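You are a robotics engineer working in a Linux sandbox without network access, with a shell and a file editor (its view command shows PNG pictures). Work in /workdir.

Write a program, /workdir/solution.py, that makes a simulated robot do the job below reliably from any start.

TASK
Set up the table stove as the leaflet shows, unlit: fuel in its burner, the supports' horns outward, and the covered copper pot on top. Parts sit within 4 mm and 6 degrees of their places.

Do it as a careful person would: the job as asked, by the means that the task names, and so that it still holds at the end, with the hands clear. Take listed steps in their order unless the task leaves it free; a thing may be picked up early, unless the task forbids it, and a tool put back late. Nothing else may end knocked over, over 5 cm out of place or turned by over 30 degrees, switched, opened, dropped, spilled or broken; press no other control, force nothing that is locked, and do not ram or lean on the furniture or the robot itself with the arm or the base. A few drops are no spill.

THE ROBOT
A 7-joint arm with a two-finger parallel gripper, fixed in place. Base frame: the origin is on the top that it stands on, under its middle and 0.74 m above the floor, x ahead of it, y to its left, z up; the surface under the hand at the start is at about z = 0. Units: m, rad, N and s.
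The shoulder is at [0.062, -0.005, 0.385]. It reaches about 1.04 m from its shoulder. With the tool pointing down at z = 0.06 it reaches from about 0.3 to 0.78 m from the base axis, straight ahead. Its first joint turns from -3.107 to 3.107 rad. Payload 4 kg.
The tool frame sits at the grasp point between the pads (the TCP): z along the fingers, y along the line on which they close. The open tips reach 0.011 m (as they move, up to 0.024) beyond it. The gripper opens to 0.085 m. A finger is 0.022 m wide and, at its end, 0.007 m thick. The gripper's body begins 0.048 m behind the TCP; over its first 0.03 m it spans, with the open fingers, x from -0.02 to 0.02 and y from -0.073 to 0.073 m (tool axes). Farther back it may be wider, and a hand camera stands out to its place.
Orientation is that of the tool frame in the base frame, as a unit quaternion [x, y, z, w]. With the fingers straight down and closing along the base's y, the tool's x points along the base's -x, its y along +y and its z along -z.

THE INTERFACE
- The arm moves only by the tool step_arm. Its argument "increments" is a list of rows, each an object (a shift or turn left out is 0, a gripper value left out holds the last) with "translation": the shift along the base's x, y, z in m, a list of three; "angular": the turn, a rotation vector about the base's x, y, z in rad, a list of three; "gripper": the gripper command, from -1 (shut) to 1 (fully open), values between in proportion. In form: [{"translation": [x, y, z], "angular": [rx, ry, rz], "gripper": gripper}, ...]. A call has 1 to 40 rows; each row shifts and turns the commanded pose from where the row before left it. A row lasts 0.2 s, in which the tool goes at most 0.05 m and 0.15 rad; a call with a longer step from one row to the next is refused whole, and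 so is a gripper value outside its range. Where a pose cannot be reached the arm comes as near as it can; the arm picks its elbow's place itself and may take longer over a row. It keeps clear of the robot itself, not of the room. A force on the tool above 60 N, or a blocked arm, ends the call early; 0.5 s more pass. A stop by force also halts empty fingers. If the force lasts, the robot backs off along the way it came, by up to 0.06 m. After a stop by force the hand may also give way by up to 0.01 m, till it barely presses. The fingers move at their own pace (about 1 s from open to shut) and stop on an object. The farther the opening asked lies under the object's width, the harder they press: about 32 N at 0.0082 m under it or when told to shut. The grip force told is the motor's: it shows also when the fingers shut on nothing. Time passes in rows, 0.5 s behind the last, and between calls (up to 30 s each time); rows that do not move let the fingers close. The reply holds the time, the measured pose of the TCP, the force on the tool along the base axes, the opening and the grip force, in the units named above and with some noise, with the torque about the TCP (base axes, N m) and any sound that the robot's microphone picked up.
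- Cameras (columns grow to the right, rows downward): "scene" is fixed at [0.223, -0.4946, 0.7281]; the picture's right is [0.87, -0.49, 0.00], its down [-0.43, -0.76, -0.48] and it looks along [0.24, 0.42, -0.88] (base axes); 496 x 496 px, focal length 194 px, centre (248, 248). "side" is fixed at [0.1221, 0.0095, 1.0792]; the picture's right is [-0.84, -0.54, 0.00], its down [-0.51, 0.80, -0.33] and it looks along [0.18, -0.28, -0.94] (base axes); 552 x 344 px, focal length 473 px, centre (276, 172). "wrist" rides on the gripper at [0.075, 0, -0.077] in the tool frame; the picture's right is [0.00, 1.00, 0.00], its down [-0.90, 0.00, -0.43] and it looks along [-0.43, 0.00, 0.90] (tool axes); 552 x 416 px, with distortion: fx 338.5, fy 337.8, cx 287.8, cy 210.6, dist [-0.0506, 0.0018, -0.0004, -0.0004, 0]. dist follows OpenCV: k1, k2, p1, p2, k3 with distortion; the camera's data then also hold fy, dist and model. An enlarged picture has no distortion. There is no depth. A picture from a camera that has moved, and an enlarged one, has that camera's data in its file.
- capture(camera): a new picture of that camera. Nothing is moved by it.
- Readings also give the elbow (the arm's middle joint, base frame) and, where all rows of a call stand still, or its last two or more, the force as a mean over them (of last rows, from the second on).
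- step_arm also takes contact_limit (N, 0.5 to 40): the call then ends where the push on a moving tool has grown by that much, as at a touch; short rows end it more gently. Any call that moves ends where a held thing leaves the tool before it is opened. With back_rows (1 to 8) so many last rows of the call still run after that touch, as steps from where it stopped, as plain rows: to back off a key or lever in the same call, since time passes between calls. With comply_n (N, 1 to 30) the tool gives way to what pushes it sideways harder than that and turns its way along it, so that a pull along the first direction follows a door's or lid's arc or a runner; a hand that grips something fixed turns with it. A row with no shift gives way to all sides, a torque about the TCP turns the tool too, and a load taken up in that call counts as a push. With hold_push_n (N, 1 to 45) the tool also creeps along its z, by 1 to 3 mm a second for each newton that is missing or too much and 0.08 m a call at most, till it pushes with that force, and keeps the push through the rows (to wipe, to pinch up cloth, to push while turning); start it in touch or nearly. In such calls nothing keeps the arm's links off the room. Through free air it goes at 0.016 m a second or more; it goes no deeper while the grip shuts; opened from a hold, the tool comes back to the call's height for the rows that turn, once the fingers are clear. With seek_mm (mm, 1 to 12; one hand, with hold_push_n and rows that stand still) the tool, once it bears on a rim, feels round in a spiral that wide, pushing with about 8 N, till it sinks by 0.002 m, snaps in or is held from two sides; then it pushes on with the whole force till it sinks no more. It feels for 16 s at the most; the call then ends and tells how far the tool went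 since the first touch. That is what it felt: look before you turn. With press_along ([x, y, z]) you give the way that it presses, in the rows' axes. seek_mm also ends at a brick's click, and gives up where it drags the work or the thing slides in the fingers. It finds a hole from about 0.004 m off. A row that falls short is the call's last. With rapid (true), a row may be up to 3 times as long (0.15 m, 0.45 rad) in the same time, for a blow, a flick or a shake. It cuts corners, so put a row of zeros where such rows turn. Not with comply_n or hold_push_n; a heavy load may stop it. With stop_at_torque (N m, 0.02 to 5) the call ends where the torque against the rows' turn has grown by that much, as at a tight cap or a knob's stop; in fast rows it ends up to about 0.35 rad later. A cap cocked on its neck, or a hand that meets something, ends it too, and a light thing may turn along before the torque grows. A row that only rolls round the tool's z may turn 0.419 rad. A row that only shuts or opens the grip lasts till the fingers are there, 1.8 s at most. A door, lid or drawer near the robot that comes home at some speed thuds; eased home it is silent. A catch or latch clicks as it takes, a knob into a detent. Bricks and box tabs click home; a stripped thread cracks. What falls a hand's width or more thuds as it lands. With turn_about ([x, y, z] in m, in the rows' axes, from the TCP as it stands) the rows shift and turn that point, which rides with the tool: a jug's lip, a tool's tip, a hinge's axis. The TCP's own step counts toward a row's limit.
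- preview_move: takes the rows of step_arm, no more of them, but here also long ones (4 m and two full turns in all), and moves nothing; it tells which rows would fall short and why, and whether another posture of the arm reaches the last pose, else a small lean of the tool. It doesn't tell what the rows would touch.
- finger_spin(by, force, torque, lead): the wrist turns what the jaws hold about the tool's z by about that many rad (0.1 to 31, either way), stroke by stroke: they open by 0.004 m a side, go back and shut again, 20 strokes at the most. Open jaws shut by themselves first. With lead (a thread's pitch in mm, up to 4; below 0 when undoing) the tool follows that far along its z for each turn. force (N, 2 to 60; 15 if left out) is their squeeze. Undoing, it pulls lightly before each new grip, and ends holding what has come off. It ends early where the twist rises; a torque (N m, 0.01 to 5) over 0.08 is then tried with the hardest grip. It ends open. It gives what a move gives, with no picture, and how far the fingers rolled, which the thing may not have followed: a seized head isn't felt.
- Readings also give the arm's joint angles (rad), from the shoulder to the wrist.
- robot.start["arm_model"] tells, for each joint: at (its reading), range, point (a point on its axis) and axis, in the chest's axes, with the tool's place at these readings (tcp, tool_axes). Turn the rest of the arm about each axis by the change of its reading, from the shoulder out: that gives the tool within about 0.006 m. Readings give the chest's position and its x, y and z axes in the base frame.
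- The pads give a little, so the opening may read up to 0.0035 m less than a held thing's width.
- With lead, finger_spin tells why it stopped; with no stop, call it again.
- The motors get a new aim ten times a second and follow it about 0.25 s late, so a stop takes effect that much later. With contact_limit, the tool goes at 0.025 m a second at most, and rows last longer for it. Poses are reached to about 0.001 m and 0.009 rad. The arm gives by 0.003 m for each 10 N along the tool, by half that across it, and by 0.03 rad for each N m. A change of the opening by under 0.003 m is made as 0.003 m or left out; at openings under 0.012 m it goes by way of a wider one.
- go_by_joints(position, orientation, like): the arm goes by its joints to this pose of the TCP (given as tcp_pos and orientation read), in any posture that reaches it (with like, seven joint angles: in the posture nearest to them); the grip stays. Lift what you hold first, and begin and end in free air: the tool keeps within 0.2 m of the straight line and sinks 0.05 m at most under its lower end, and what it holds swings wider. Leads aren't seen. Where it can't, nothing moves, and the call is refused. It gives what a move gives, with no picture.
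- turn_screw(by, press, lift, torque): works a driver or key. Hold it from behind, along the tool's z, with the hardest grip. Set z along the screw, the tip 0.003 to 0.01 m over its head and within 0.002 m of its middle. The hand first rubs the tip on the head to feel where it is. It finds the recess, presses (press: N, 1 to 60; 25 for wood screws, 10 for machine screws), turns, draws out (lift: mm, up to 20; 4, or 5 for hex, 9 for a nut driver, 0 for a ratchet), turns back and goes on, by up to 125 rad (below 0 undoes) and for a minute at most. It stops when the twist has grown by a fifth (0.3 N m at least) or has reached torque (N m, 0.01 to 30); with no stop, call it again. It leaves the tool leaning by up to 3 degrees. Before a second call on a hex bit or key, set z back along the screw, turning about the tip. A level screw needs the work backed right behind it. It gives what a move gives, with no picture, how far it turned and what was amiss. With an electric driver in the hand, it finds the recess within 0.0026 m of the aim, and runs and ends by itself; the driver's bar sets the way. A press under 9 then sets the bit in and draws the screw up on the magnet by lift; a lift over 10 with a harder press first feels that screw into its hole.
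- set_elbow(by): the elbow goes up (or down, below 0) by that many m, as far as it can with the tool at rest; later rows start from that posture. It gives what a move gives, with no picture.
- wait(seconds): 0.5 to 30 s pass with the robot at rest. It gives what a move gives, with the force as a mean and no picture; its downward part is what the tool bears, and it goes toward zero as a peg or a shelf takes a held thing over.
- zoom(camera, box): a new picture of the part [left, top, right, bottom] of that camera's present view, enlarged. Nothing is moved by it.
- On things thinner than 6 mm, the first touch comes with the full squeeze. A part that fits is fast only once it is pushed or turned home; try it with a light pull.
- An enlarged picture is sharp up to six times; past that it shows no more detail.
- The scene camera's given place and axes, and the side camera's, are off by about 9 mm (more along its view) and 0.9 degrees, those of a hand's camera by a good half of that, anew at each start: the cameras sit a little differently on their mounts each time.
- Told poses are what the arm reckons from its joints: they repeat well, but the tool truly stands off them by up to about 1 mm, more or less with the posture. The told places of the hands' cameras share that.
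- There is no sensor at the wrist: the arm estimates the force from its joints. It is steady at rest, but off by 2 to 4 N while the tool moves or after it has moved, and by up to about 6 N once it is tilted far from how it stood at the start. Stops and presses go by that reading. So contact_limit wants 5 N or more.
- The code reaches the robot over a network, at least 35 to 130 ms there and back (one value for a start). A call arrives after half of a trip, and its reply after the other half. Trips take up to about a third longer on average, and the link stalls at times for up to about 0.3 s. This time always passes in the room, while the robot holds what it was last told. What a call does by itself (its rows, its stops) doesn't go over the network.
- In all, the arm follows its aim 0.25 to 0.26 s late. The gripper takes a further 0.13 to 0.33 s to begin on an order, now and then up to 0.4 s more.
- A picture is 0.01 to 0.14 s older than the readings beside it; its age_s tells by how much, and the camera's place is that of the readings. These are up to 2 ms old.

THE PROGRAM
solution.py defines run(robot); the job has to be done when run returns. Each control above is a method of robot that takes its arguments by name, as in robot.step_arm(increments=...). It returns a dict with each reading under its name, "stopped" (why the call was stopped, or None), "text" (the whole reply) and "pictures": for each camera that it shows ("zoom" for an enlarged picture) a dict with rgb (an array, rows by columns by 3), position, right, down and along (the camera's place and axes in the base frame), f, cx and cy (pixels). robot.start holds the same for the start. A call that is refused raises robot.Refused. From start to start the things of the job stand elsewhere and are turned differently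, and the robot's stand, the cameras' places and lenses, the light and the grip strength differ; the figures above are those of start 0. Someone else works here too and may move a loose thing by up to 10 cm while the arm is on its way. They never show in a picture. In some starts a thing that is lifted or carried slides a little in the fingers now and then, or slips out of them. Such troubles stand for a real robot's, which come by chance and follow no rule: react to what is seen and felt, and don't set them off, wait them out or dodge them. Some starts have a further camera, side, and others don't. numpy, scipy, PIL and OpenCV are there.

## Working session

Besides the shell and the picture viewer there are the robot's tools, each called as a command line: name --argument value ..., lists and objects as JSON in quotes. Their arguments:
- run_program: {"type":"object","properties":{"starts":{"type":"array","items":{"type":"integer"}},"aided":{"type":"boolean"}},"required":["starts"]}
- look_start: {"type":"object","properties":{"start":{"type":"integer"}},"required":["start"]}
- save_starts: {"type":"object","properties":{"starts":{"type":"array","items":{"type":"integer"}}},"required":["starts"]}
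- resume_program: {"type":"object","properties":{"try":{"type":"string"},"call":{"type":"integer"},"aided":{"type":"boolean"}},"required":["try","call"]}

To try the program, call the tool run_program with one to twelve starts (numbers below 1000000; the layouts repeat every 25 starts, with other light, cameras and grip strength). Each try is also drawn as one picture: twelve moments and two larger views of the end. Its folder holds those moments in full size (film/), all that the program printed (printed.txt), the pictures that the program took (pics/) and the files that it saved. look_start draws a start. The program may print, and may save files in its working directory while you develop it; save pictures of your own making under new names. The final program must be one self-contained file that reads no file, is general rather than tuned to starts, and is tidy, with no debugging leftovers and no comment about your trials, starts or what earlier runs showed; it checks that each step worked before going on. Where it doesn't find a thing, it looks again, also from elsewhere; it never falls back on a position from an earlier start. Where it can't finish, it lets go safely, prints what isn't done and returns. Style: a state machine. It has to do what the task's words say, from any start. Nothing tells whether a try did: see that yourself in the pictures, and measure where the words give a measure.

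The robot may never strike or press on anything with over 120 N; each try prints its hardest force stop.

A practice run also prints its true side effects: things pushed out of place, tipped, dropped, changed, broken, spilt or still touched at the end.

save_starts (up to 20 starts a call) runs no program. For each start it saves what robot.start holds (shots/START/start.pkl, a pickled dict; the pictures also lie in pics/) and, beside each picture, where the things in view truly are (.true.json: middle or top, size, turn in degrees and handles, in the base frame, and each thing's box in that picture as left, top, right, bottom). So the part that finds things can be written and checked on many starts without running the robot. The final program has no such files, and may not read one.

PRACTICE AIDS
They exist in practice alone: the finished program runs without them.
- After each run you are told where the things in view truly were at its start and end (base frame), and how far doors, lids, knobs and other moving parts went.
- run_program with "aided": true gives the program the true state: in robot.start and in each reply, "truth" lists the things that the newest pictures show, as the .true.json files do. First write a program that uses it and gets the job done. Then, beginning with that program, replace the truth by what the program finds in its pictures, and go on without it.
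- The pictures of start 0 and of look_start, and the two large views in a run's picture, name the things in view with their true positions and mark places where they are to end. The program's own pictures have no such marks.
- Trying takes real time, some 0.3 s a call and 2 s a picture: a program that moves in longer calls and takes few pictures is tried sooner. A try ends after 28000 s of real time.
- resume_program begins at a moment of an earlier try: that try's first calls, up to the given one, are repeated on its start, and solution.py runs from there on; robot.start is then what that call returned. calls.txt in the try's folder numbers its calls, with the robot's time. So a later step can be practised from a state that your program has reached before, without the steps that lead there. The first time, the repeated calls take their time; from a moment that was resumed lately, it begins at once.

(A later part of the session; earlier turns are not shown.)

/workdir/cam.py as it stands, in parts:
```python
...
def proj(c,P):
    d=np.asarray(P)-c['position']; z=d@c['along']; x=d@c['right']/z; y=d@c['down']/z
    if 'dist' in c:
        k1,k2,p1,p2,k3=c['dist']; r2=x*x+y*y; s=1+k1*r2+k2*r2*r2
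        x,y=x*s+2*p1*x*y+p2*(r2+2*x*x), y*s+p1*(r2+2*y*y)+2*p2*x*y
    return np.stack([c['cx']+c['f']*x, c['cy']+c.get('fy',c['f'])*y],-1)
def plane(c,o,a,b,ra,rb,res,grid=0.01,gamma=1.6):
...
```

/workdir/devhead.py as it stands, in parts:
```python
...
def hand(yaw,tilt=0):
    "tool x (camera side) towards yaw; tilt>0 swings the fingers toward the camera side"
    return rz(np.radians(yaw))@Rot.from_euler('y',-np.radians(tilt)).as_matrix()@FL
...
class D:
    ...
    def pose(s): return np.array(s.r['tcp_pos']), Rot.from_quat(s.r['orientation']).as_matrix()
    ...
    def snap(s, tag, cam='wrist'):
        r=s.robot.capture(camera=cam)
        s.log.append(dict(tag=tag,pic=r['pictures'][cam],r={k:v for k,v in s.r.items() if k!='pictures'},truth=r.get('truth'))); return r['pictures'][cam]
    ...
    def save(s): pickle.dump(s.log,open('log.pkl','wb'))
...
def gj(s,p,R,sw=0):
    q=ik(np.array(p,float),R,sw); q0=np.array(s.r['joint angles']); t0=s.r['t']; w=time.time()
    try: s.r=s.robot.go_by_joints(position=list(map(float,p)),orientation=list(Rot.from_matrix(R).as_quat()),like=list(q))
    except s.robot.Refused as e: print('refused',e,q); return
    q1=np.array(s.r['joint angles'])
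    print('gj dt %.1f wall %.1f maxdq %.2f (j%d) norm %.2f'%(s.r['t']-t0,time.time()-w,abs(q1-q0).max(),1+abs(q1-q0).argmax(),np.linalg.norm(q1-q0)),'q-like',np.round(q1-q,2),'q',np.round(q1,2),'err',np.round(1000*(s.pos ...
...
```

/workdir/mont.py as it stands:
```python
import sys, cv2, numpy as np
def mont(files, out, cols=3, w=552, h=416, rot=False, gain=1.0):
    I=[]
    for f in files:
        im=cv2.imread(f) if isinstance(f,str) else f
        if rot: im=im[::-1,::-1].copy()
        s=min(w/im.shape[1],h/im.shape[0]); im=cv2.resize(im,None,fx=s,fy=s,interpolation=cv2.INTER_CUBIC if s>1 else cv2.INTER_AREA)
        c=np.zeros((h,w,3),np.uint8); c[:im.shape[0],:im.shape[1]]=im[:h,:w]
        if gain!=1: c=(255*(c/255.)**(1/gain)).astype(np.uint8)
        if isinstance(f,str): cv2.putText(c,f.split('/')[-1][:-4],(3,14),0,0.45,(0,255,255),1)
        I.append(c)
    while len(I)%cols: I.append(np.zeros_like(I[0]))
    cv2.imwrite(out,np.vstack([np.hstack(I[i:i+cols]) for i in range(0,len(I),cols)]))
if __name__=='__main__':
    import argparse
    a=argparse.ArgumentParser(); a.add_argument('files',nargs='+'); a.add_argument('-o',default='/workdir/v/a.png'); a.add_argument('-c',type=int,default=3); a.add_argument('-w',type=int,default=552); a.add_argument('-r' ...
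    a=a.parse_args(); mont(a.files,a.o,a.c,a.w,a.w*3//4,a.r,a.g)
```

run_program --starts '[5]' --aided true

```text
start 5: the program ran to its end; ended at 59 s after 35 calls; force stops 0; side effects: stove crown is still touched; picture: runs/009_start5/film.png
truly, at the start (base frame, m): stove base middle [0.342, -0.139, 0.021], turned -89.0 degrees; fuel cup middle [0.183, 0.026, 0.012], turned -26.0 degrees; fuel block middle [0.205, -0.207, 0.014], turned -27.0 degrees; flame spreader middle [0.376, 0.021, 0.026], turned 17.0 degrees; pot support middle [0.238, -0.309, 0.05], turned -19.0 degrees; pot support middle [0.224, -0.349, 0.05], turned -19.0 degrees; pot support middle [0.211, -0.389, 0.05], turned -19.0 degrees; pot support middle [0.197, -0.429, 0.05], turned -19.0 degrees; trivet ring middle [0.239, 0.162, 0.007], turned -85.0 degrees; copper pot middle [0.381, -0.41, 0.028], turned -94.0 degrees; wooden pot lid middle [0.432, 0.278, 0.017], turned 65.0 degrees; leaflet middle [0.574, -0.16, 0.133], turned -90.0 degrees
truly, at the end (base frame, m): stove base middle [0.342, -0.139, 0.021], turned -89.0 degrees; fuel cup middle [0.183, 0.026, 0.012], turned -26.0 degrees; fuel block middle [0.205, -0.207, 0.014], turned -27.0 degrees; flame spreader middle [0.419, -0.152, 0.499], turned -69.0 degrees; pot support middle [0.238, -0.309, 0.05], turned -19.0 degrees; pot support middle [0.224, -0.349, 0.05], turned -19.0 degrees; pot support middle [0.211, -0.389, 0.05], turned -19.0 degrees; pot support middle [0.197, -0.429, 0.05], turned -19.0 degrees; trivet ring middle [0.239, 0.162, 0.007], turned -85.0 degrees; copper pot middle [0.381, -0.41, 0.028], turned -94.0 degrees; wooden pot lid middle [0.432, 0.278, 0.017], turned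 65.0 degrees; leaflet middle [0.574, -0.16, 0.133], turned -90.0 degrees
6401e+00 -1.63615060e-01 -5.34233946e-16  1.67757298e+00
  3.64992030e-17  1.10403596e+00  0.00000000e+00]
refused it found no way there; nothing moved [-4.53785606e-01 -1.63615060e-01 -2.20420241e-16  1.67757298e+00
  1.53978915e-17  1.10403596e+00  0.00000000e+00]
gj dt 3.3 wall 1.3 maxdq 0.95 (j1) norm 1.10 q-like [-0.01 -0.   -0.01 -0.   -0.   -0.    0.  ] q [ 0.25 -0.16 -0.01  1.68 -0.    1.1   0.  ] err [-0.2  0.8  0.4] None fk [ 0. -0.  1.]
gj dt 2.8 wall 1.2 maxdq 0.79 (j2) norm 1.12 q-like [-0.  0.  0. -0. -0.  0.  0.] q [0.21 0.62 0.   2.32 0.   0.64 0.  ] err [-0.5 -0.   0.3] None fk [-1. -1.  1.]
gj dt 2.1 wall 1.0 maxdq 0.47 (j3) norm 0.85 q-like [ 0.01  0.01  0.02 -0.01 -0.   -0.    0.02] q [-0.14  0.69 -0.47  2.31  0.4   0.69 -0.46] err [-0.2 -0.  -0.4] None fk [ 4. -1. -4.]
every row is in reach
gj dt 2.2 wall 0.9 maxdq 0.46 (j3) norm 0.83 q-like [-0.01 -0.   -0.01 -0.    0.01 -0.   -0.01] q [ 0.2   0.7  -0.01  2.22  0.01  0.75 -0.01] err [ 0.1 -0.2 -0.1] None fk [ 1. -1. -0.]
gj dt 1.9 wall 0.8 maxdq 0.42 (j3) norm 0.73 q-like [ 0.02  0.01  0.02 -0.01 -0.01  0.    0.02] q [-0.1   0.75 -0.43  2.2   0.34  0.8  -0.4 ] err [-0.4  0.   0.1] None fk [ 4. -0. -3.]
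every row is in reach
shift 37.0 [0.1828, 0.0258, 0.0304] [0.07, 1.044, -0.175, 2.361, 0.527, 0.318, -0.538] [0.2, -0.6, -0.4] [0.16, 0.11, 0.12] 0.0853 0.1 None
every row is in reach
shift 38.9 [0.2414, 0.0389, 0.1342] [-0.103, 0.754, -0.431, 2.206, 0.347, 0.803, -0.403] [-0.4, -0.2, 0.0] [-0.03, -0.12, -0.1] 0.0853 0.1 None
gj dt 1.6 wall 0.8 maxdq 0.33 (j1) norm 0.56 q-like [ 0.03  0.01  0.04 -0.02 -0.02  0.    0.03] q [-0.43  0.46 -0.65  2.2   0.47  0.62 -0.56] err [0.1 0.2 0.2] None fk [ 7. -1. -3.]
shift 42.8 [0.3763, 0.0206, 0.0276] [0.075, 0.885, 0.017, 2.278, 0.812, -0.019, -0.874] [-0.3, -0.8, 0.3] [-0.01, -0.05, 0.03] 0.0853 0.0 None
grip 44.6 [0.3761, 0.0208, 0.0282] [0.091, 0.883, 0.038, 2.286, 0.81, -0.042, -0.874] [0.9, -0.3, 0.7] [-0.09, 0.15, 0.04] 0.0698 29.4 None
shift 46.4 [0.3762, 0.0211, 0.1285] [-0.246, 0.618, -0.415, 2.272, 0.7, 0.372, -0.763] [-1.1, -0.7, -0.9] [0.09, -0.26, -0.06] 0.0698 29.5 None
gj dt 5.1 wall 5.2 maxdq 1.40 (j6) norm 2.10 q-like [-0.03  0.   -0.03 -0.    0.    0.   -0.  ] q [-0.42  0.2  -0.03  1.18  0.    1.77 -0.13] err [-0.1 -0.1  0.1] None fk [-0. -1.  0.]
gj dt 7.3 wall 6.8 maxdq 2.14 (j7) norm 2.49 q-like [ 0.03  0.    0.04 -0.   -0.01 -0.01  0.01] q [ 0.29  0.49  0.04  1.57  0.94  1.87 -2.27] err [ 0.   0.5 -0.3] None fk [-0. -1.  0.]
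```

```bash
cd /workdir; cut -c1-210 runs/009_start5/printed.txt | head -12; python3 -c "
from cam import *; import pickle
L=pickle.load(open('runs/009_start5/log.pkl','rb')); I=[]
from mont import mont
print([e['tag'] for e in L])
mont([e['pic']['rgb'][...,::-1].copy() for e in L][-8:],'v/b.png',4,390,300,gain=1.3)
"
```

```text
gj dt 2.8 wall 1.3 maxdq 0.81 (j3) norm 1.28 q-like [-0.02 -0.   -0.02 -0.    0.    0.   -0.  ] q [-0.02  0.25 -0.02  1.94  0.    0.95  1.74] err [-0.3 -0.1  0.1] None fk [-0. -2.  0.]
gj dt 5.7 wall 2.2 maxdq 1.73 (j7) norm 1.73 q-like [-0.   -0.    0.   -0.   -0.01  0.    0.01] q [-0.    0.25  0.    1.94 -0.01  0.95  0.01] err [ 0.  -0.4  0. ] None fk [ 0. -1.  0.]
gj dt 1.3 wall 0.6 maxdq 0.16 (j7) norm 0.17 q-like [-0.03  0.   -0.03 -0.    0.    0.   -0.  ] q [-0.03  0.25 -0.03  1.94  0.    0.95  0.17] err [-0.1 -0.2 -0.2] None fk [ 0. -1. -1.]
gj dt 0.8 wall 0.4 maxdq 0.03 (j6) norm 0.04 q-like [-0.03  0.   -0.03 -0.    0.    0.   -0.  ] q [-0.03  0.27 -0.03  1.96  0.    0.92  0.17] err [ 0.4 -0.1  0.2] None fk [ 1. -1.  0.]
gj dt 3.1 wall 1.3 maxdq 0.90 (j3) norm 1.27 q-like [ 0.05  0.01  0.08 -0.03 -0.01 -0.    0.04] q [-0.7   0.42 -0.92  1.93  0.4   0.99 -0.24] err [ 0.2 -0.6 -0.3] None fk [10. -4. -4.]
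gj dt 3.1 wall 1.4 maxdq 0.92 (j3) norm 1.29 q-like [-0.    0.   -0.   -0.    0.01  0.   -0.  ] q [-0.    0.27 -0.    1.96  0.01  0.92  0.17] err [-0.1 -0.1 -0.1] None fk [-0. -2. -0.]
gj dt 2.5 wall 1.1 maxdq 0.70 (j1) norm 0.72 q-like [ 0.01  0.    0.02 -0.   -0.01  0.01  0.01] q [-0.7   0.31  0.02  1.89 -0.01  0.94  0.03] err [-0.5 -0.5 -0.4] None fk [-2. -1.  0.]
refused it found no way there; nothing moved [-1.13446401e+00 -1.63615060e-01 -5.34233946e-16  1.67757298e+00
  3.64992030e-17  1.10403596e+00  0.00000000e+00]
refused it found no way there; nothing moved [-4.53785606e-01 -1.63615060e-01 -2.20420241e-16  1.67757298e+00
  1.53978915e-17  1.10403596e+00  0.00000000e+00]
gj dt 3.3 wall 1.3 maxdq 0.95 (j1) norm 1.10 q-like [-0.01 -0.   -0.01 -0.   -0.   -0.    0.  ] q [ 0.25 -0.16 -0.01  1.68 -0.    1.1   0.  ] err [-0.2  0.8  0.4] None fk [ 0. -0.  1.]
['survey', 'survey', 'survey', 'near', 'near', 'near', 'nearz', 'sprheld', 'sprside', 'sprunder']
```

View /workdir/v/b.png

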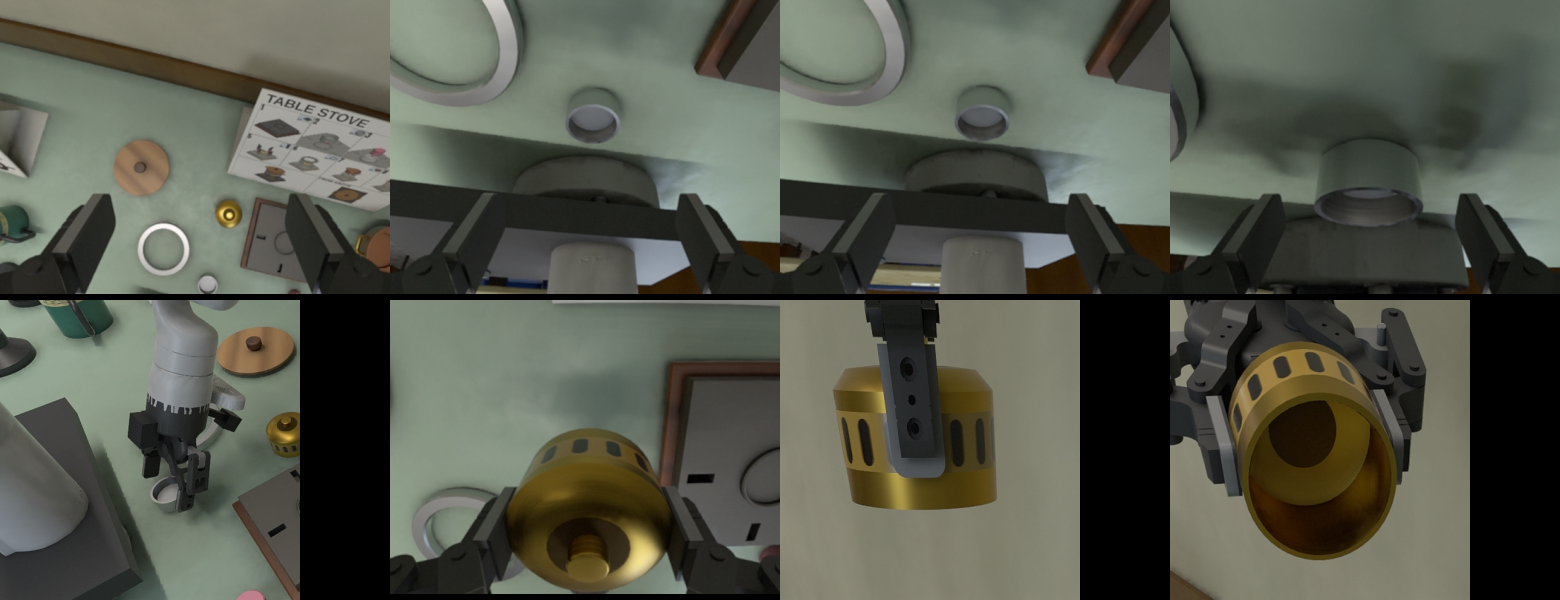

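```bash
cd /workdir; cat > ba.py <<'EOF'
import numpy as np, cv2, pickle
from cam import *
from scipy.optimize import least_squares
def corr(c,x):
    R=np.stack([c['right'],c['down'],c['along']],1); U,_,Vt=np.linalg.svd(R); R=U@Vt
    d=dict(c); d['position']=c['position']+R@x[:3]; R=R@Rot.from_rotvec(x[3:6]).as_matrix()
    d['right'],d['down'],d['along']=R.T; return d
def line(a,b,n):
    t=np.linspace(0.12,0.88,n)[:,None]; a=np.array(a,float); b=np.array(b,float)
    return a+(b-a)*t, np.tile((b-a)/np.linalg.norm(b-a),(n,1))
def rect(x0,x1,y0,y1,z,nx,ny):
    return [line((x0,y0,z),(x1,y0,z),nx),line((x1,y0,z),(x1,y1,z),ny),line((x1,y1,z),(x0,y1,z),nx),line((x0,y1,z),(x0,y0,z),ny)]
def circ(r,z,n):
    a=np.arange(n)*2*np.pi/n
    return np.stack([r*np.cos(a),r*np.sin(a),z+0*a],1),np.stack([-np.sin(a),np.cos(a),0*a],1)
def rz(a): return Rot.from_euler('z',a).as_matrix()
def search(c,P,T,W,off=0.0):
    img=cv2.GaussianBlur(c['rgb'].astype(np.float32),(0,0),0.7)
    uv=proj(c,P); t=proj(c,P+T*1e-3)-uv; t/=np.linalg.norm(t,axis=1)[:,None]; n=np.stack([t[:,1],-t[:,0]],1)
    s=np.arange(-W-1,W+1.01,0.5); prof=0
    for k in (-1.5,0,1.5):
        q=(uv[:,None]+s[None,:,None]*n[:,None]+k*t[:,None]-0.5).astype(np.float32)
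        prof=prof+cv2.remap(img,q[...,0],q[...,1],cv2.INTER_LINEAR,borderMode=cv2.BORDER_REPLICATE)/3
    g=np.linalg.norm(prof[:,2:]-prof[:,:-2],axis=2); s=s[1:-1]
    pk=(g[:,1:-1]>=g[:,2:])&(g[:,1:-1]>g[:,:-2]); sc=np.where(pk,np.sqrt(g[:,1:-1])*np.exp(-0.5*(s[1:-1]/(0.6*W))**2),0)
    i=sc.argmax(1)+1; r=np.arange(len(P)); a,b,d=g[r,i-1],g[r,i],g[r,i+1]
    o=s[i]+0.5*0.5*(a-d)/np.minimum(a-2*b+d,-1e-6)
    H,Wd=img.shape[:2]
    ok=(sc.max(1)>0)&(b>3)&(uv[:,0]>3)&(uv[:,0]<Wd-3)&(uv[:,1]>3)&(uv[:,1]<H-3)
    if 'dist' in c: ok&=~((uv[:,1]>275)&((uv[:,0]<190)|(uv[:,0]>395)))
    return uv+o[:,None]*n,n,ok
def base(p):
    zt,h,r0,r1,w,hw,zw=p
    E=rect(-h,h,-h,h,zt,20,20)+rect(-hw,hw,-hw,hw,zw,20,20)
    for k in range(4):
        E+=[(P@rz(k*np.pi/2).T,T@rz(k*np.pi/2).T) for P,T in rect(r0,r1,-w,w,zt,8,4)]
    return np.vstack([e[0] for e in E]),np.vstack([e[1] for e in E])
if __name__=='__main__':
    L=pickle.load(open('runs/007_start2/log.pkl','rb'))
    V=[e['pic'] for e in L if e['tag'] in('base','basez_full')]
    x=np.r_[np.zeros(6),0.494,-0.082,np.radians(-35),0.036,0.086,0.054,0.078,0.0048,0.095,0.014]
    def pts(x):
        P,T=base(x[9:]); R=rz(x[8]); return P@R.T+[x[6],x[7],0],T@R.T
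    for it,W in enumerate((14,12,10,8,6,4,3,3,2,2)):
        P,T=pts(x); M=[search(corr(c,x),P,T,W) for c in V]
        for c,(q,n,ok) in zip(V,M):   # wood edge hidden behind the plate
            d=corr(c,x)['position']-P; k=(x[9]-P[:,2])/d[:,2]; hit=((P+d*k[:,None])-[x[6],x[7],0])@rz(x[8]); ok[80:160]&=np.abs(hit[80:160,:2]).max(1)>x[10]+0.0015
            if it<3: ok[:160]=False
        free=np.arange(9) if it<4 else np.arange(16)
        def res(y):
            z=x.copy(); z[free]=y; P,_=pts(z)
            return np.concatenate([((proj(corr(c,z),P)-q)*n).sum(1)[ok] for c,(q,n,ok) in zip(V,M)])
        s=least_squares(res,x[free],loss='cauchy',f_scale=W/5,x_scale=1e-3); x[free]=s.x
        print(W,np.round(x*1000,2).tolist(),np.median(abs(s.fun)).round(2),len(s.fun))
    np.save('cal2.npy',x)
    a=x[8]; ex=[np.cos(a),np.sin(a),0]; ey=[np.sin(a),-np.cos(a),0]
    P,T=pts(x)
    for c,(q,n,ok) in zip(V,M):
        r=((proj(corr(c,x),P)-q)*n).sum(1); print(np.round([np.median(r[i:j][ok[i:j]]) if ok[i:j].any() else 0 for i,j in [(k,k+20) for k in range(0,160,20)]],1), np.median(abs(r[160:][ok[160:]])).round(2))
    Z=[e['pic'] for e in L if e['tag']=='basez']
    I=[plane(corr(Z[0],x),[x[6],x[7],0.041],ex,ey,(0.015,0.04),(-0.0125,0.0125),0.00005,grid=0.001,gamma=1.8),plane(corr(Z[1],x),[x[6],x[7],0.041],ex,[0,0,-1],(0.015,0.04),(-0.0125,0.0125),0.00005,grid=0.001,gamma=1.8),plane(corr(Z[1],x),[x[6],x[7],0.041],ey,ex,(0.015,0.04),(-0.0125,0.0125),0.00005,grid=0.001,gamma=1.8)]
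    cv2.imwrite('v/a.png',np.hstack([I[0],I[2]]))
EOF
python3 ba.py
```

```text
14 [-3.43, 2.46, 11.44, 9.7, 3.46, 5.21, 493.24, -81.73, -614.21, 36.0, 86.0, 54.0, 78.0, 4.8, 95.0, 14.0] 0.59 707
12 [-3.33, 2.62, 11.92, 10.33, 2.77, 6.52, 493.19, -81.67, -616.42, 36.0, 86.0, 54.0, 78.0, 4.8, 95.0, 14.0] 0.49 756
10 [-3.31, 2.58, 11.91, 10.18, 2.69, 6.51, 493.19, -81.67, -616.52, 36.0, 86.0, 54.0, 78.0, 4.8, 95.0, 14.0] 0.5 756
8 [-3.31, 1.15, 12.75, 2.33, 1.96, 1.14, 493.26, -81.81, -611.62, 36.0, 86.0, 54.0, 78.0, 4.8, 95.0, 14.0] 0.92 1544
6 [-3.36, 0.47, 18.27, 3.8, 3.06, 6.92, 493.1, -81.66, -616.69, 32.7, 84.17, 53.35, 76.86, 4.76, 94.42, 13.51] 0.36 1540
4 [-3.23, 0.6, 19.31, 4.44, 2.62, 7.71, 493.12, -81.59, -617.52, 32.47, 83.59, 53.15, 76.57, 4.74, 94.35, 11.68] 0.26 1655
3 [-3.22, 0.57, 19.59, 4.58, 2.67, 7.57, 493.15, -81.61, -617.43, 32.34, 83.44, 53.12, 76.5, 4.73, 94.48, 10.98] 0.25 1642
3 [-3.23, 0.56, 19.52, 4.62, 2.67, 7.62, 493.15, -81.6, -617.54, 32.32, 83.47, 53.14, 76.53, 4.73, 94.57, 10.73] 0.26 1640
2 [-3.21, 0.52, 19.48, 4.54, 2.56, 7.47, 493.15, -81.6, -617.45, 32.3, 83.5, 53.16, 76.55, 4.71, 94.63, 10.58] 0.26 1626
2 [-3.21, 0.5, 19.5, 4.45, 2.53, 7.51, 493.15, -81.61, -617.46, 32.29, 83.5, 53.15, 76.54, 4.71, 94.63, 10.59] 0.26 1630
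[-0.4 -0.9  0.2 -0.5 -0.1  0.   0.  -0.2] 0.37
[ 0.  -0.6  0.3  0.  -0.1  0.1  0.   0. ] 0.26
[ 0.3 -0.8 -0.4  0.4  0.  -0.3 -0.2  0. ] 0.21
[-0.1  0.3  1.1 -0.5  0.   0.   0.1  0.1] 0.23
[-0.1 -0.4  0.3 -0.5 -0.1  0.2  0.1  0.1] 0.25
[ 0.2 -0.  -0.1  0.   0.   0.6  0.2  0. ] 0.3
[-0.5 -0.4  0.2  0.1 -0.   0.   0.1  0. ] 0.3
[ 0.1  0.3  0.  -0.1  1.  -0.7  0.6  0. ] 0.4
```

```bash
cd /workdir; cat > m2.py <<'EOF'
from ba import *
x=np.load('cal2.npy'); L=pickle.load(open('runs/008_start2/log.pkl','rb'))
C={'cup':([0.389,-0.247],[(25,24),(22,24),(22,3)]),'block':([0.254,-0.243],[(17,27),(18.5,25.5)]),'spreader':([0.446,0.184],[(8,51),(15.5,43),(35,32)]),
'ring':([0.296,0.027],[(68.5,14),(56.5,14),(70,12.5)]),'lid':([0.221,0.237],[(76,13),(14.5,32)]),'pot':([0.717,-0.244],[(74,56),(70,56),(58,13),(45,11)])}
ims=[]
for name,(xy,cs) in C.items():
    V=[corr(e['pic'],x) for e in L if e['tag']==name]
    y=np.r_[xy,np.array(cs).ravel()/1000]
    def pts(y):
        E=[circ(r,z,60) for r,z in y[2:].reshape(-1,2)]; return np.vstack([e[0] for e in E])+[y[0],y[1],0],np.vstack([e[1] for e in E])
    for it,W in enumerate((4,3,3,2,2,2)):
        P,T=pts(y); M=[search(c,P,T,W) for c in V]; free=np.arange(2 if it<2 else len(y))
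        def res(v):
            z=y.copy(); z[free]=v; P,_=pts(z)
            return np.concatenate([((proj(c,P)-q)*n).sum(1)[ok] for c,(q,n,ok) in zip(V,M)])
        s=least_squares(res,y[free],loss='cauchy',f_scale=W/5,x_scale=1e-3); y[free]=s.x
    print(name,np.round(y*1000,1).tolist(),np.median(abs(s.fun)).round(2))
    c=V[1]; uv=proj(c,pts(y)[0]); lo=uv.min(0); hi=uv.max(0); m=(lo+hi)/2; h=(hi-lo).max()*0.72; k=500/(2*h)
    im=cv2.warpAffine(np.ascontiguousarray(c['rgb'][...,::-1]),np.array([[k,0,-k*(m[0]-h-0.5)],[0,k,-k*(m[1]-h-0.5)]]),(500,500),flags=cv2.INTER_CUBIC)
    for p in (uv-(m-h))*k: cv2.circle(im,tuple(np.round(p).astype(int).tolist()),1,(255,0,0),-1)
    ims.append(im)
cv2.imwrite('v/a.png',np.vstack([np.hstack(ims[:3]),np.hstack(ims[3:])]))
I=[]
for e in L:
    R=Rot.from_quat(e['r']['orientation']).as_matrix(); p=np.array(e['r']['tcp_pos'])
    if e['tag']=='lidside': I.append(plane(e['pic'],p,R[:,1],R[:,2],(-0.085,0.085),(-0.01,0.08),0.00022,gamma=1.6))
    if e['tag']=='potside':
        up=Rot.from_rotvec(R[:,1]*0).apply([0,0,-1]); I.append(plane(e['pic'],p,R[:,1],up,(-0.155,0.015),(-0.005,0.085),0.00022,gamma=1.6))
cv2.imwrite('v/b.png',np.hstack(I))
EOF
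python3 m2.py
```

```text
cup [388.5, -246.3, 25.0, 22.5, 22.0, 22.5, 22.4, 0.8] 0.25
block [253.8, -242.6, 17.2, 26.0, 18.5, 23.7] 0.28
spreader [445.8, 184.9, 7.5, 50.5, 16.1, 41.9, 34.8, 34.6] 0.15
ring [295.6, 28.1, 67.9, 12.3, 55.0, 12.9, 67.9, 12.3] 0.22
lid [220.1, 237.3, 75.0, 12.5, 13.7, 33.0] 0.4
pot [717.0, -243.3, 73.0, 58.8, 69.5, 56.5, 56.6, 16.6, 44.4, 13.1] 0.15
```

View /workdir/v/a.png

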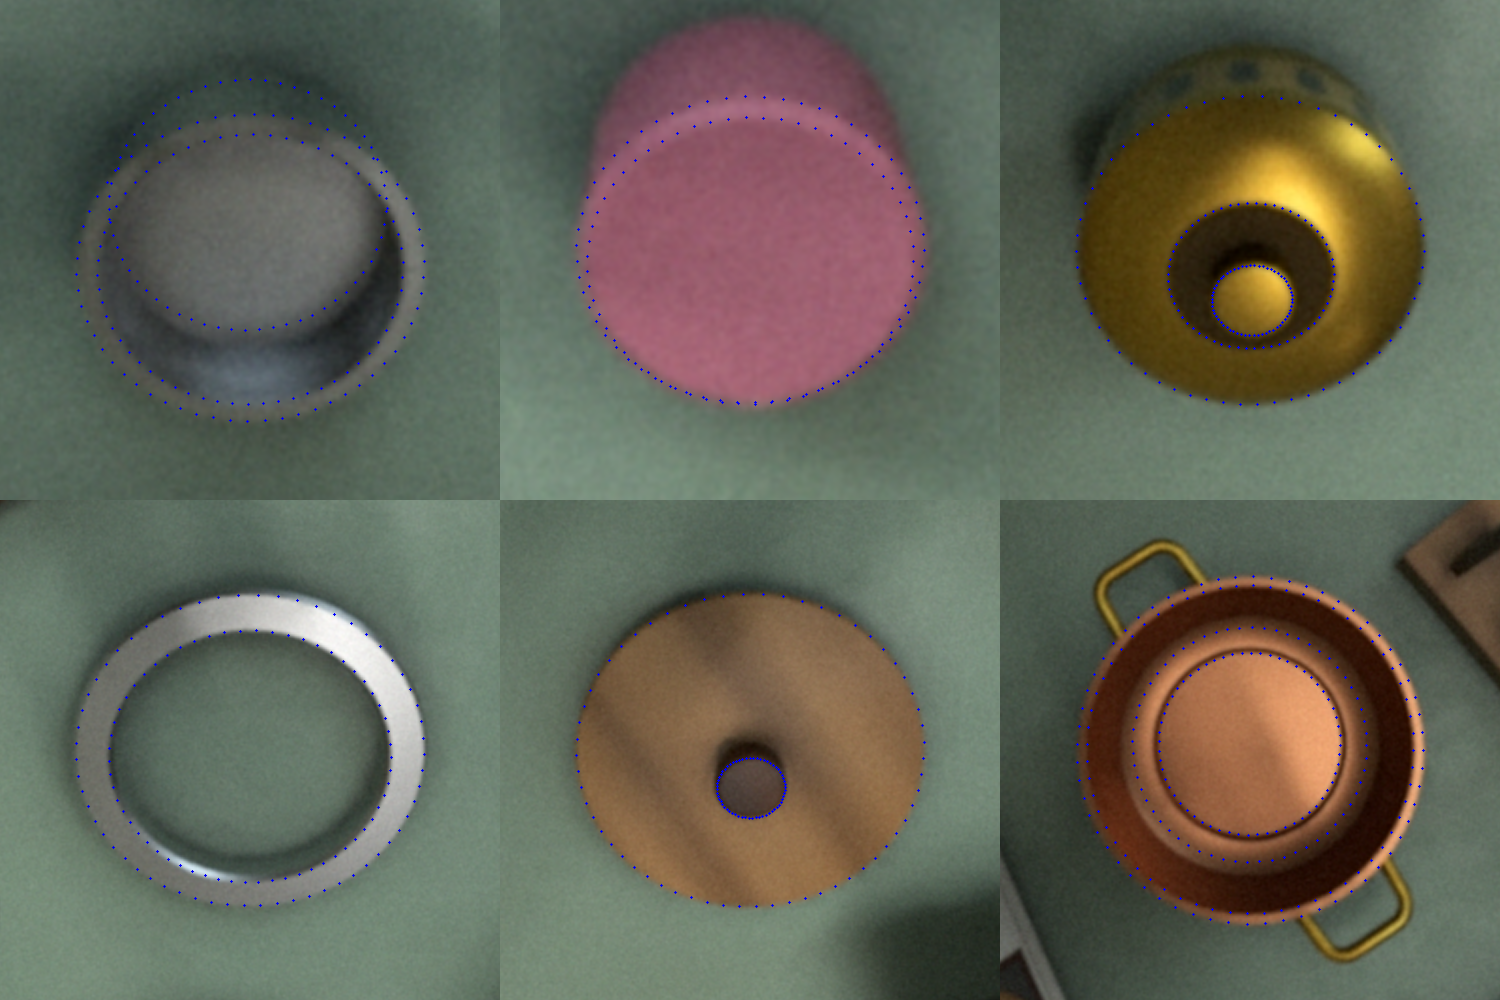

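View /workdir/v/b.png

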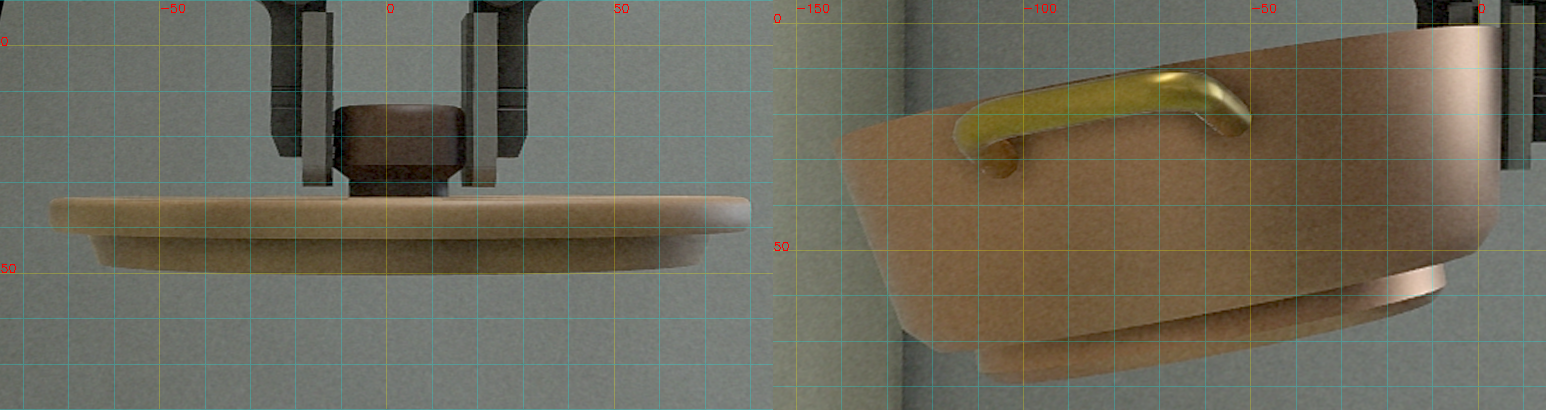

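```bash
cd /workdir; cp devhead.py solution.py; cat >> solution.py <<'EOF'
def run(robot):
    d=D(robot)
    d.log.append(dict(tag='start',start=robot.start))
    T={t['name']:t for t in robot.start['truth']}
    B=np.array(T['stove base']['centre']); az0=np.arctan2(B[1],B[0]-0.06)
    sg=np.sign(robot.start['joint angles'][6])
    def cam(c,yaw,tilt):
        R=hand(yaw,tilt); d.gj(np.array(c)-R@np.array([0.076,0,-0.079]),R)
    p,R=d.pose(); a=np.arctan2(p[1],p[0]-0.06)
    for az in (a,az0-0.6,az0,az0+0.6):
        cam([0.06+0.45*np.cos(az),0.45*np.sin(az),0.6],np.degrees(az)+90*sg,25); d.snap('survey')
    for spin,tilt in ((100*sg,20),(30*sg,0),(-40*sg,25),(-110*sg,5)):
        R=hand(np.degrees(az0)+spin,tilt); c=B+[0,0,0.013]-0.27*(R@np.array([-0.35,0,0.937]))
        cam(c,np.degrees(az0)+spin,tilt); d.snap('base')
    d.save()
EOF
```

```text
(no output)
```

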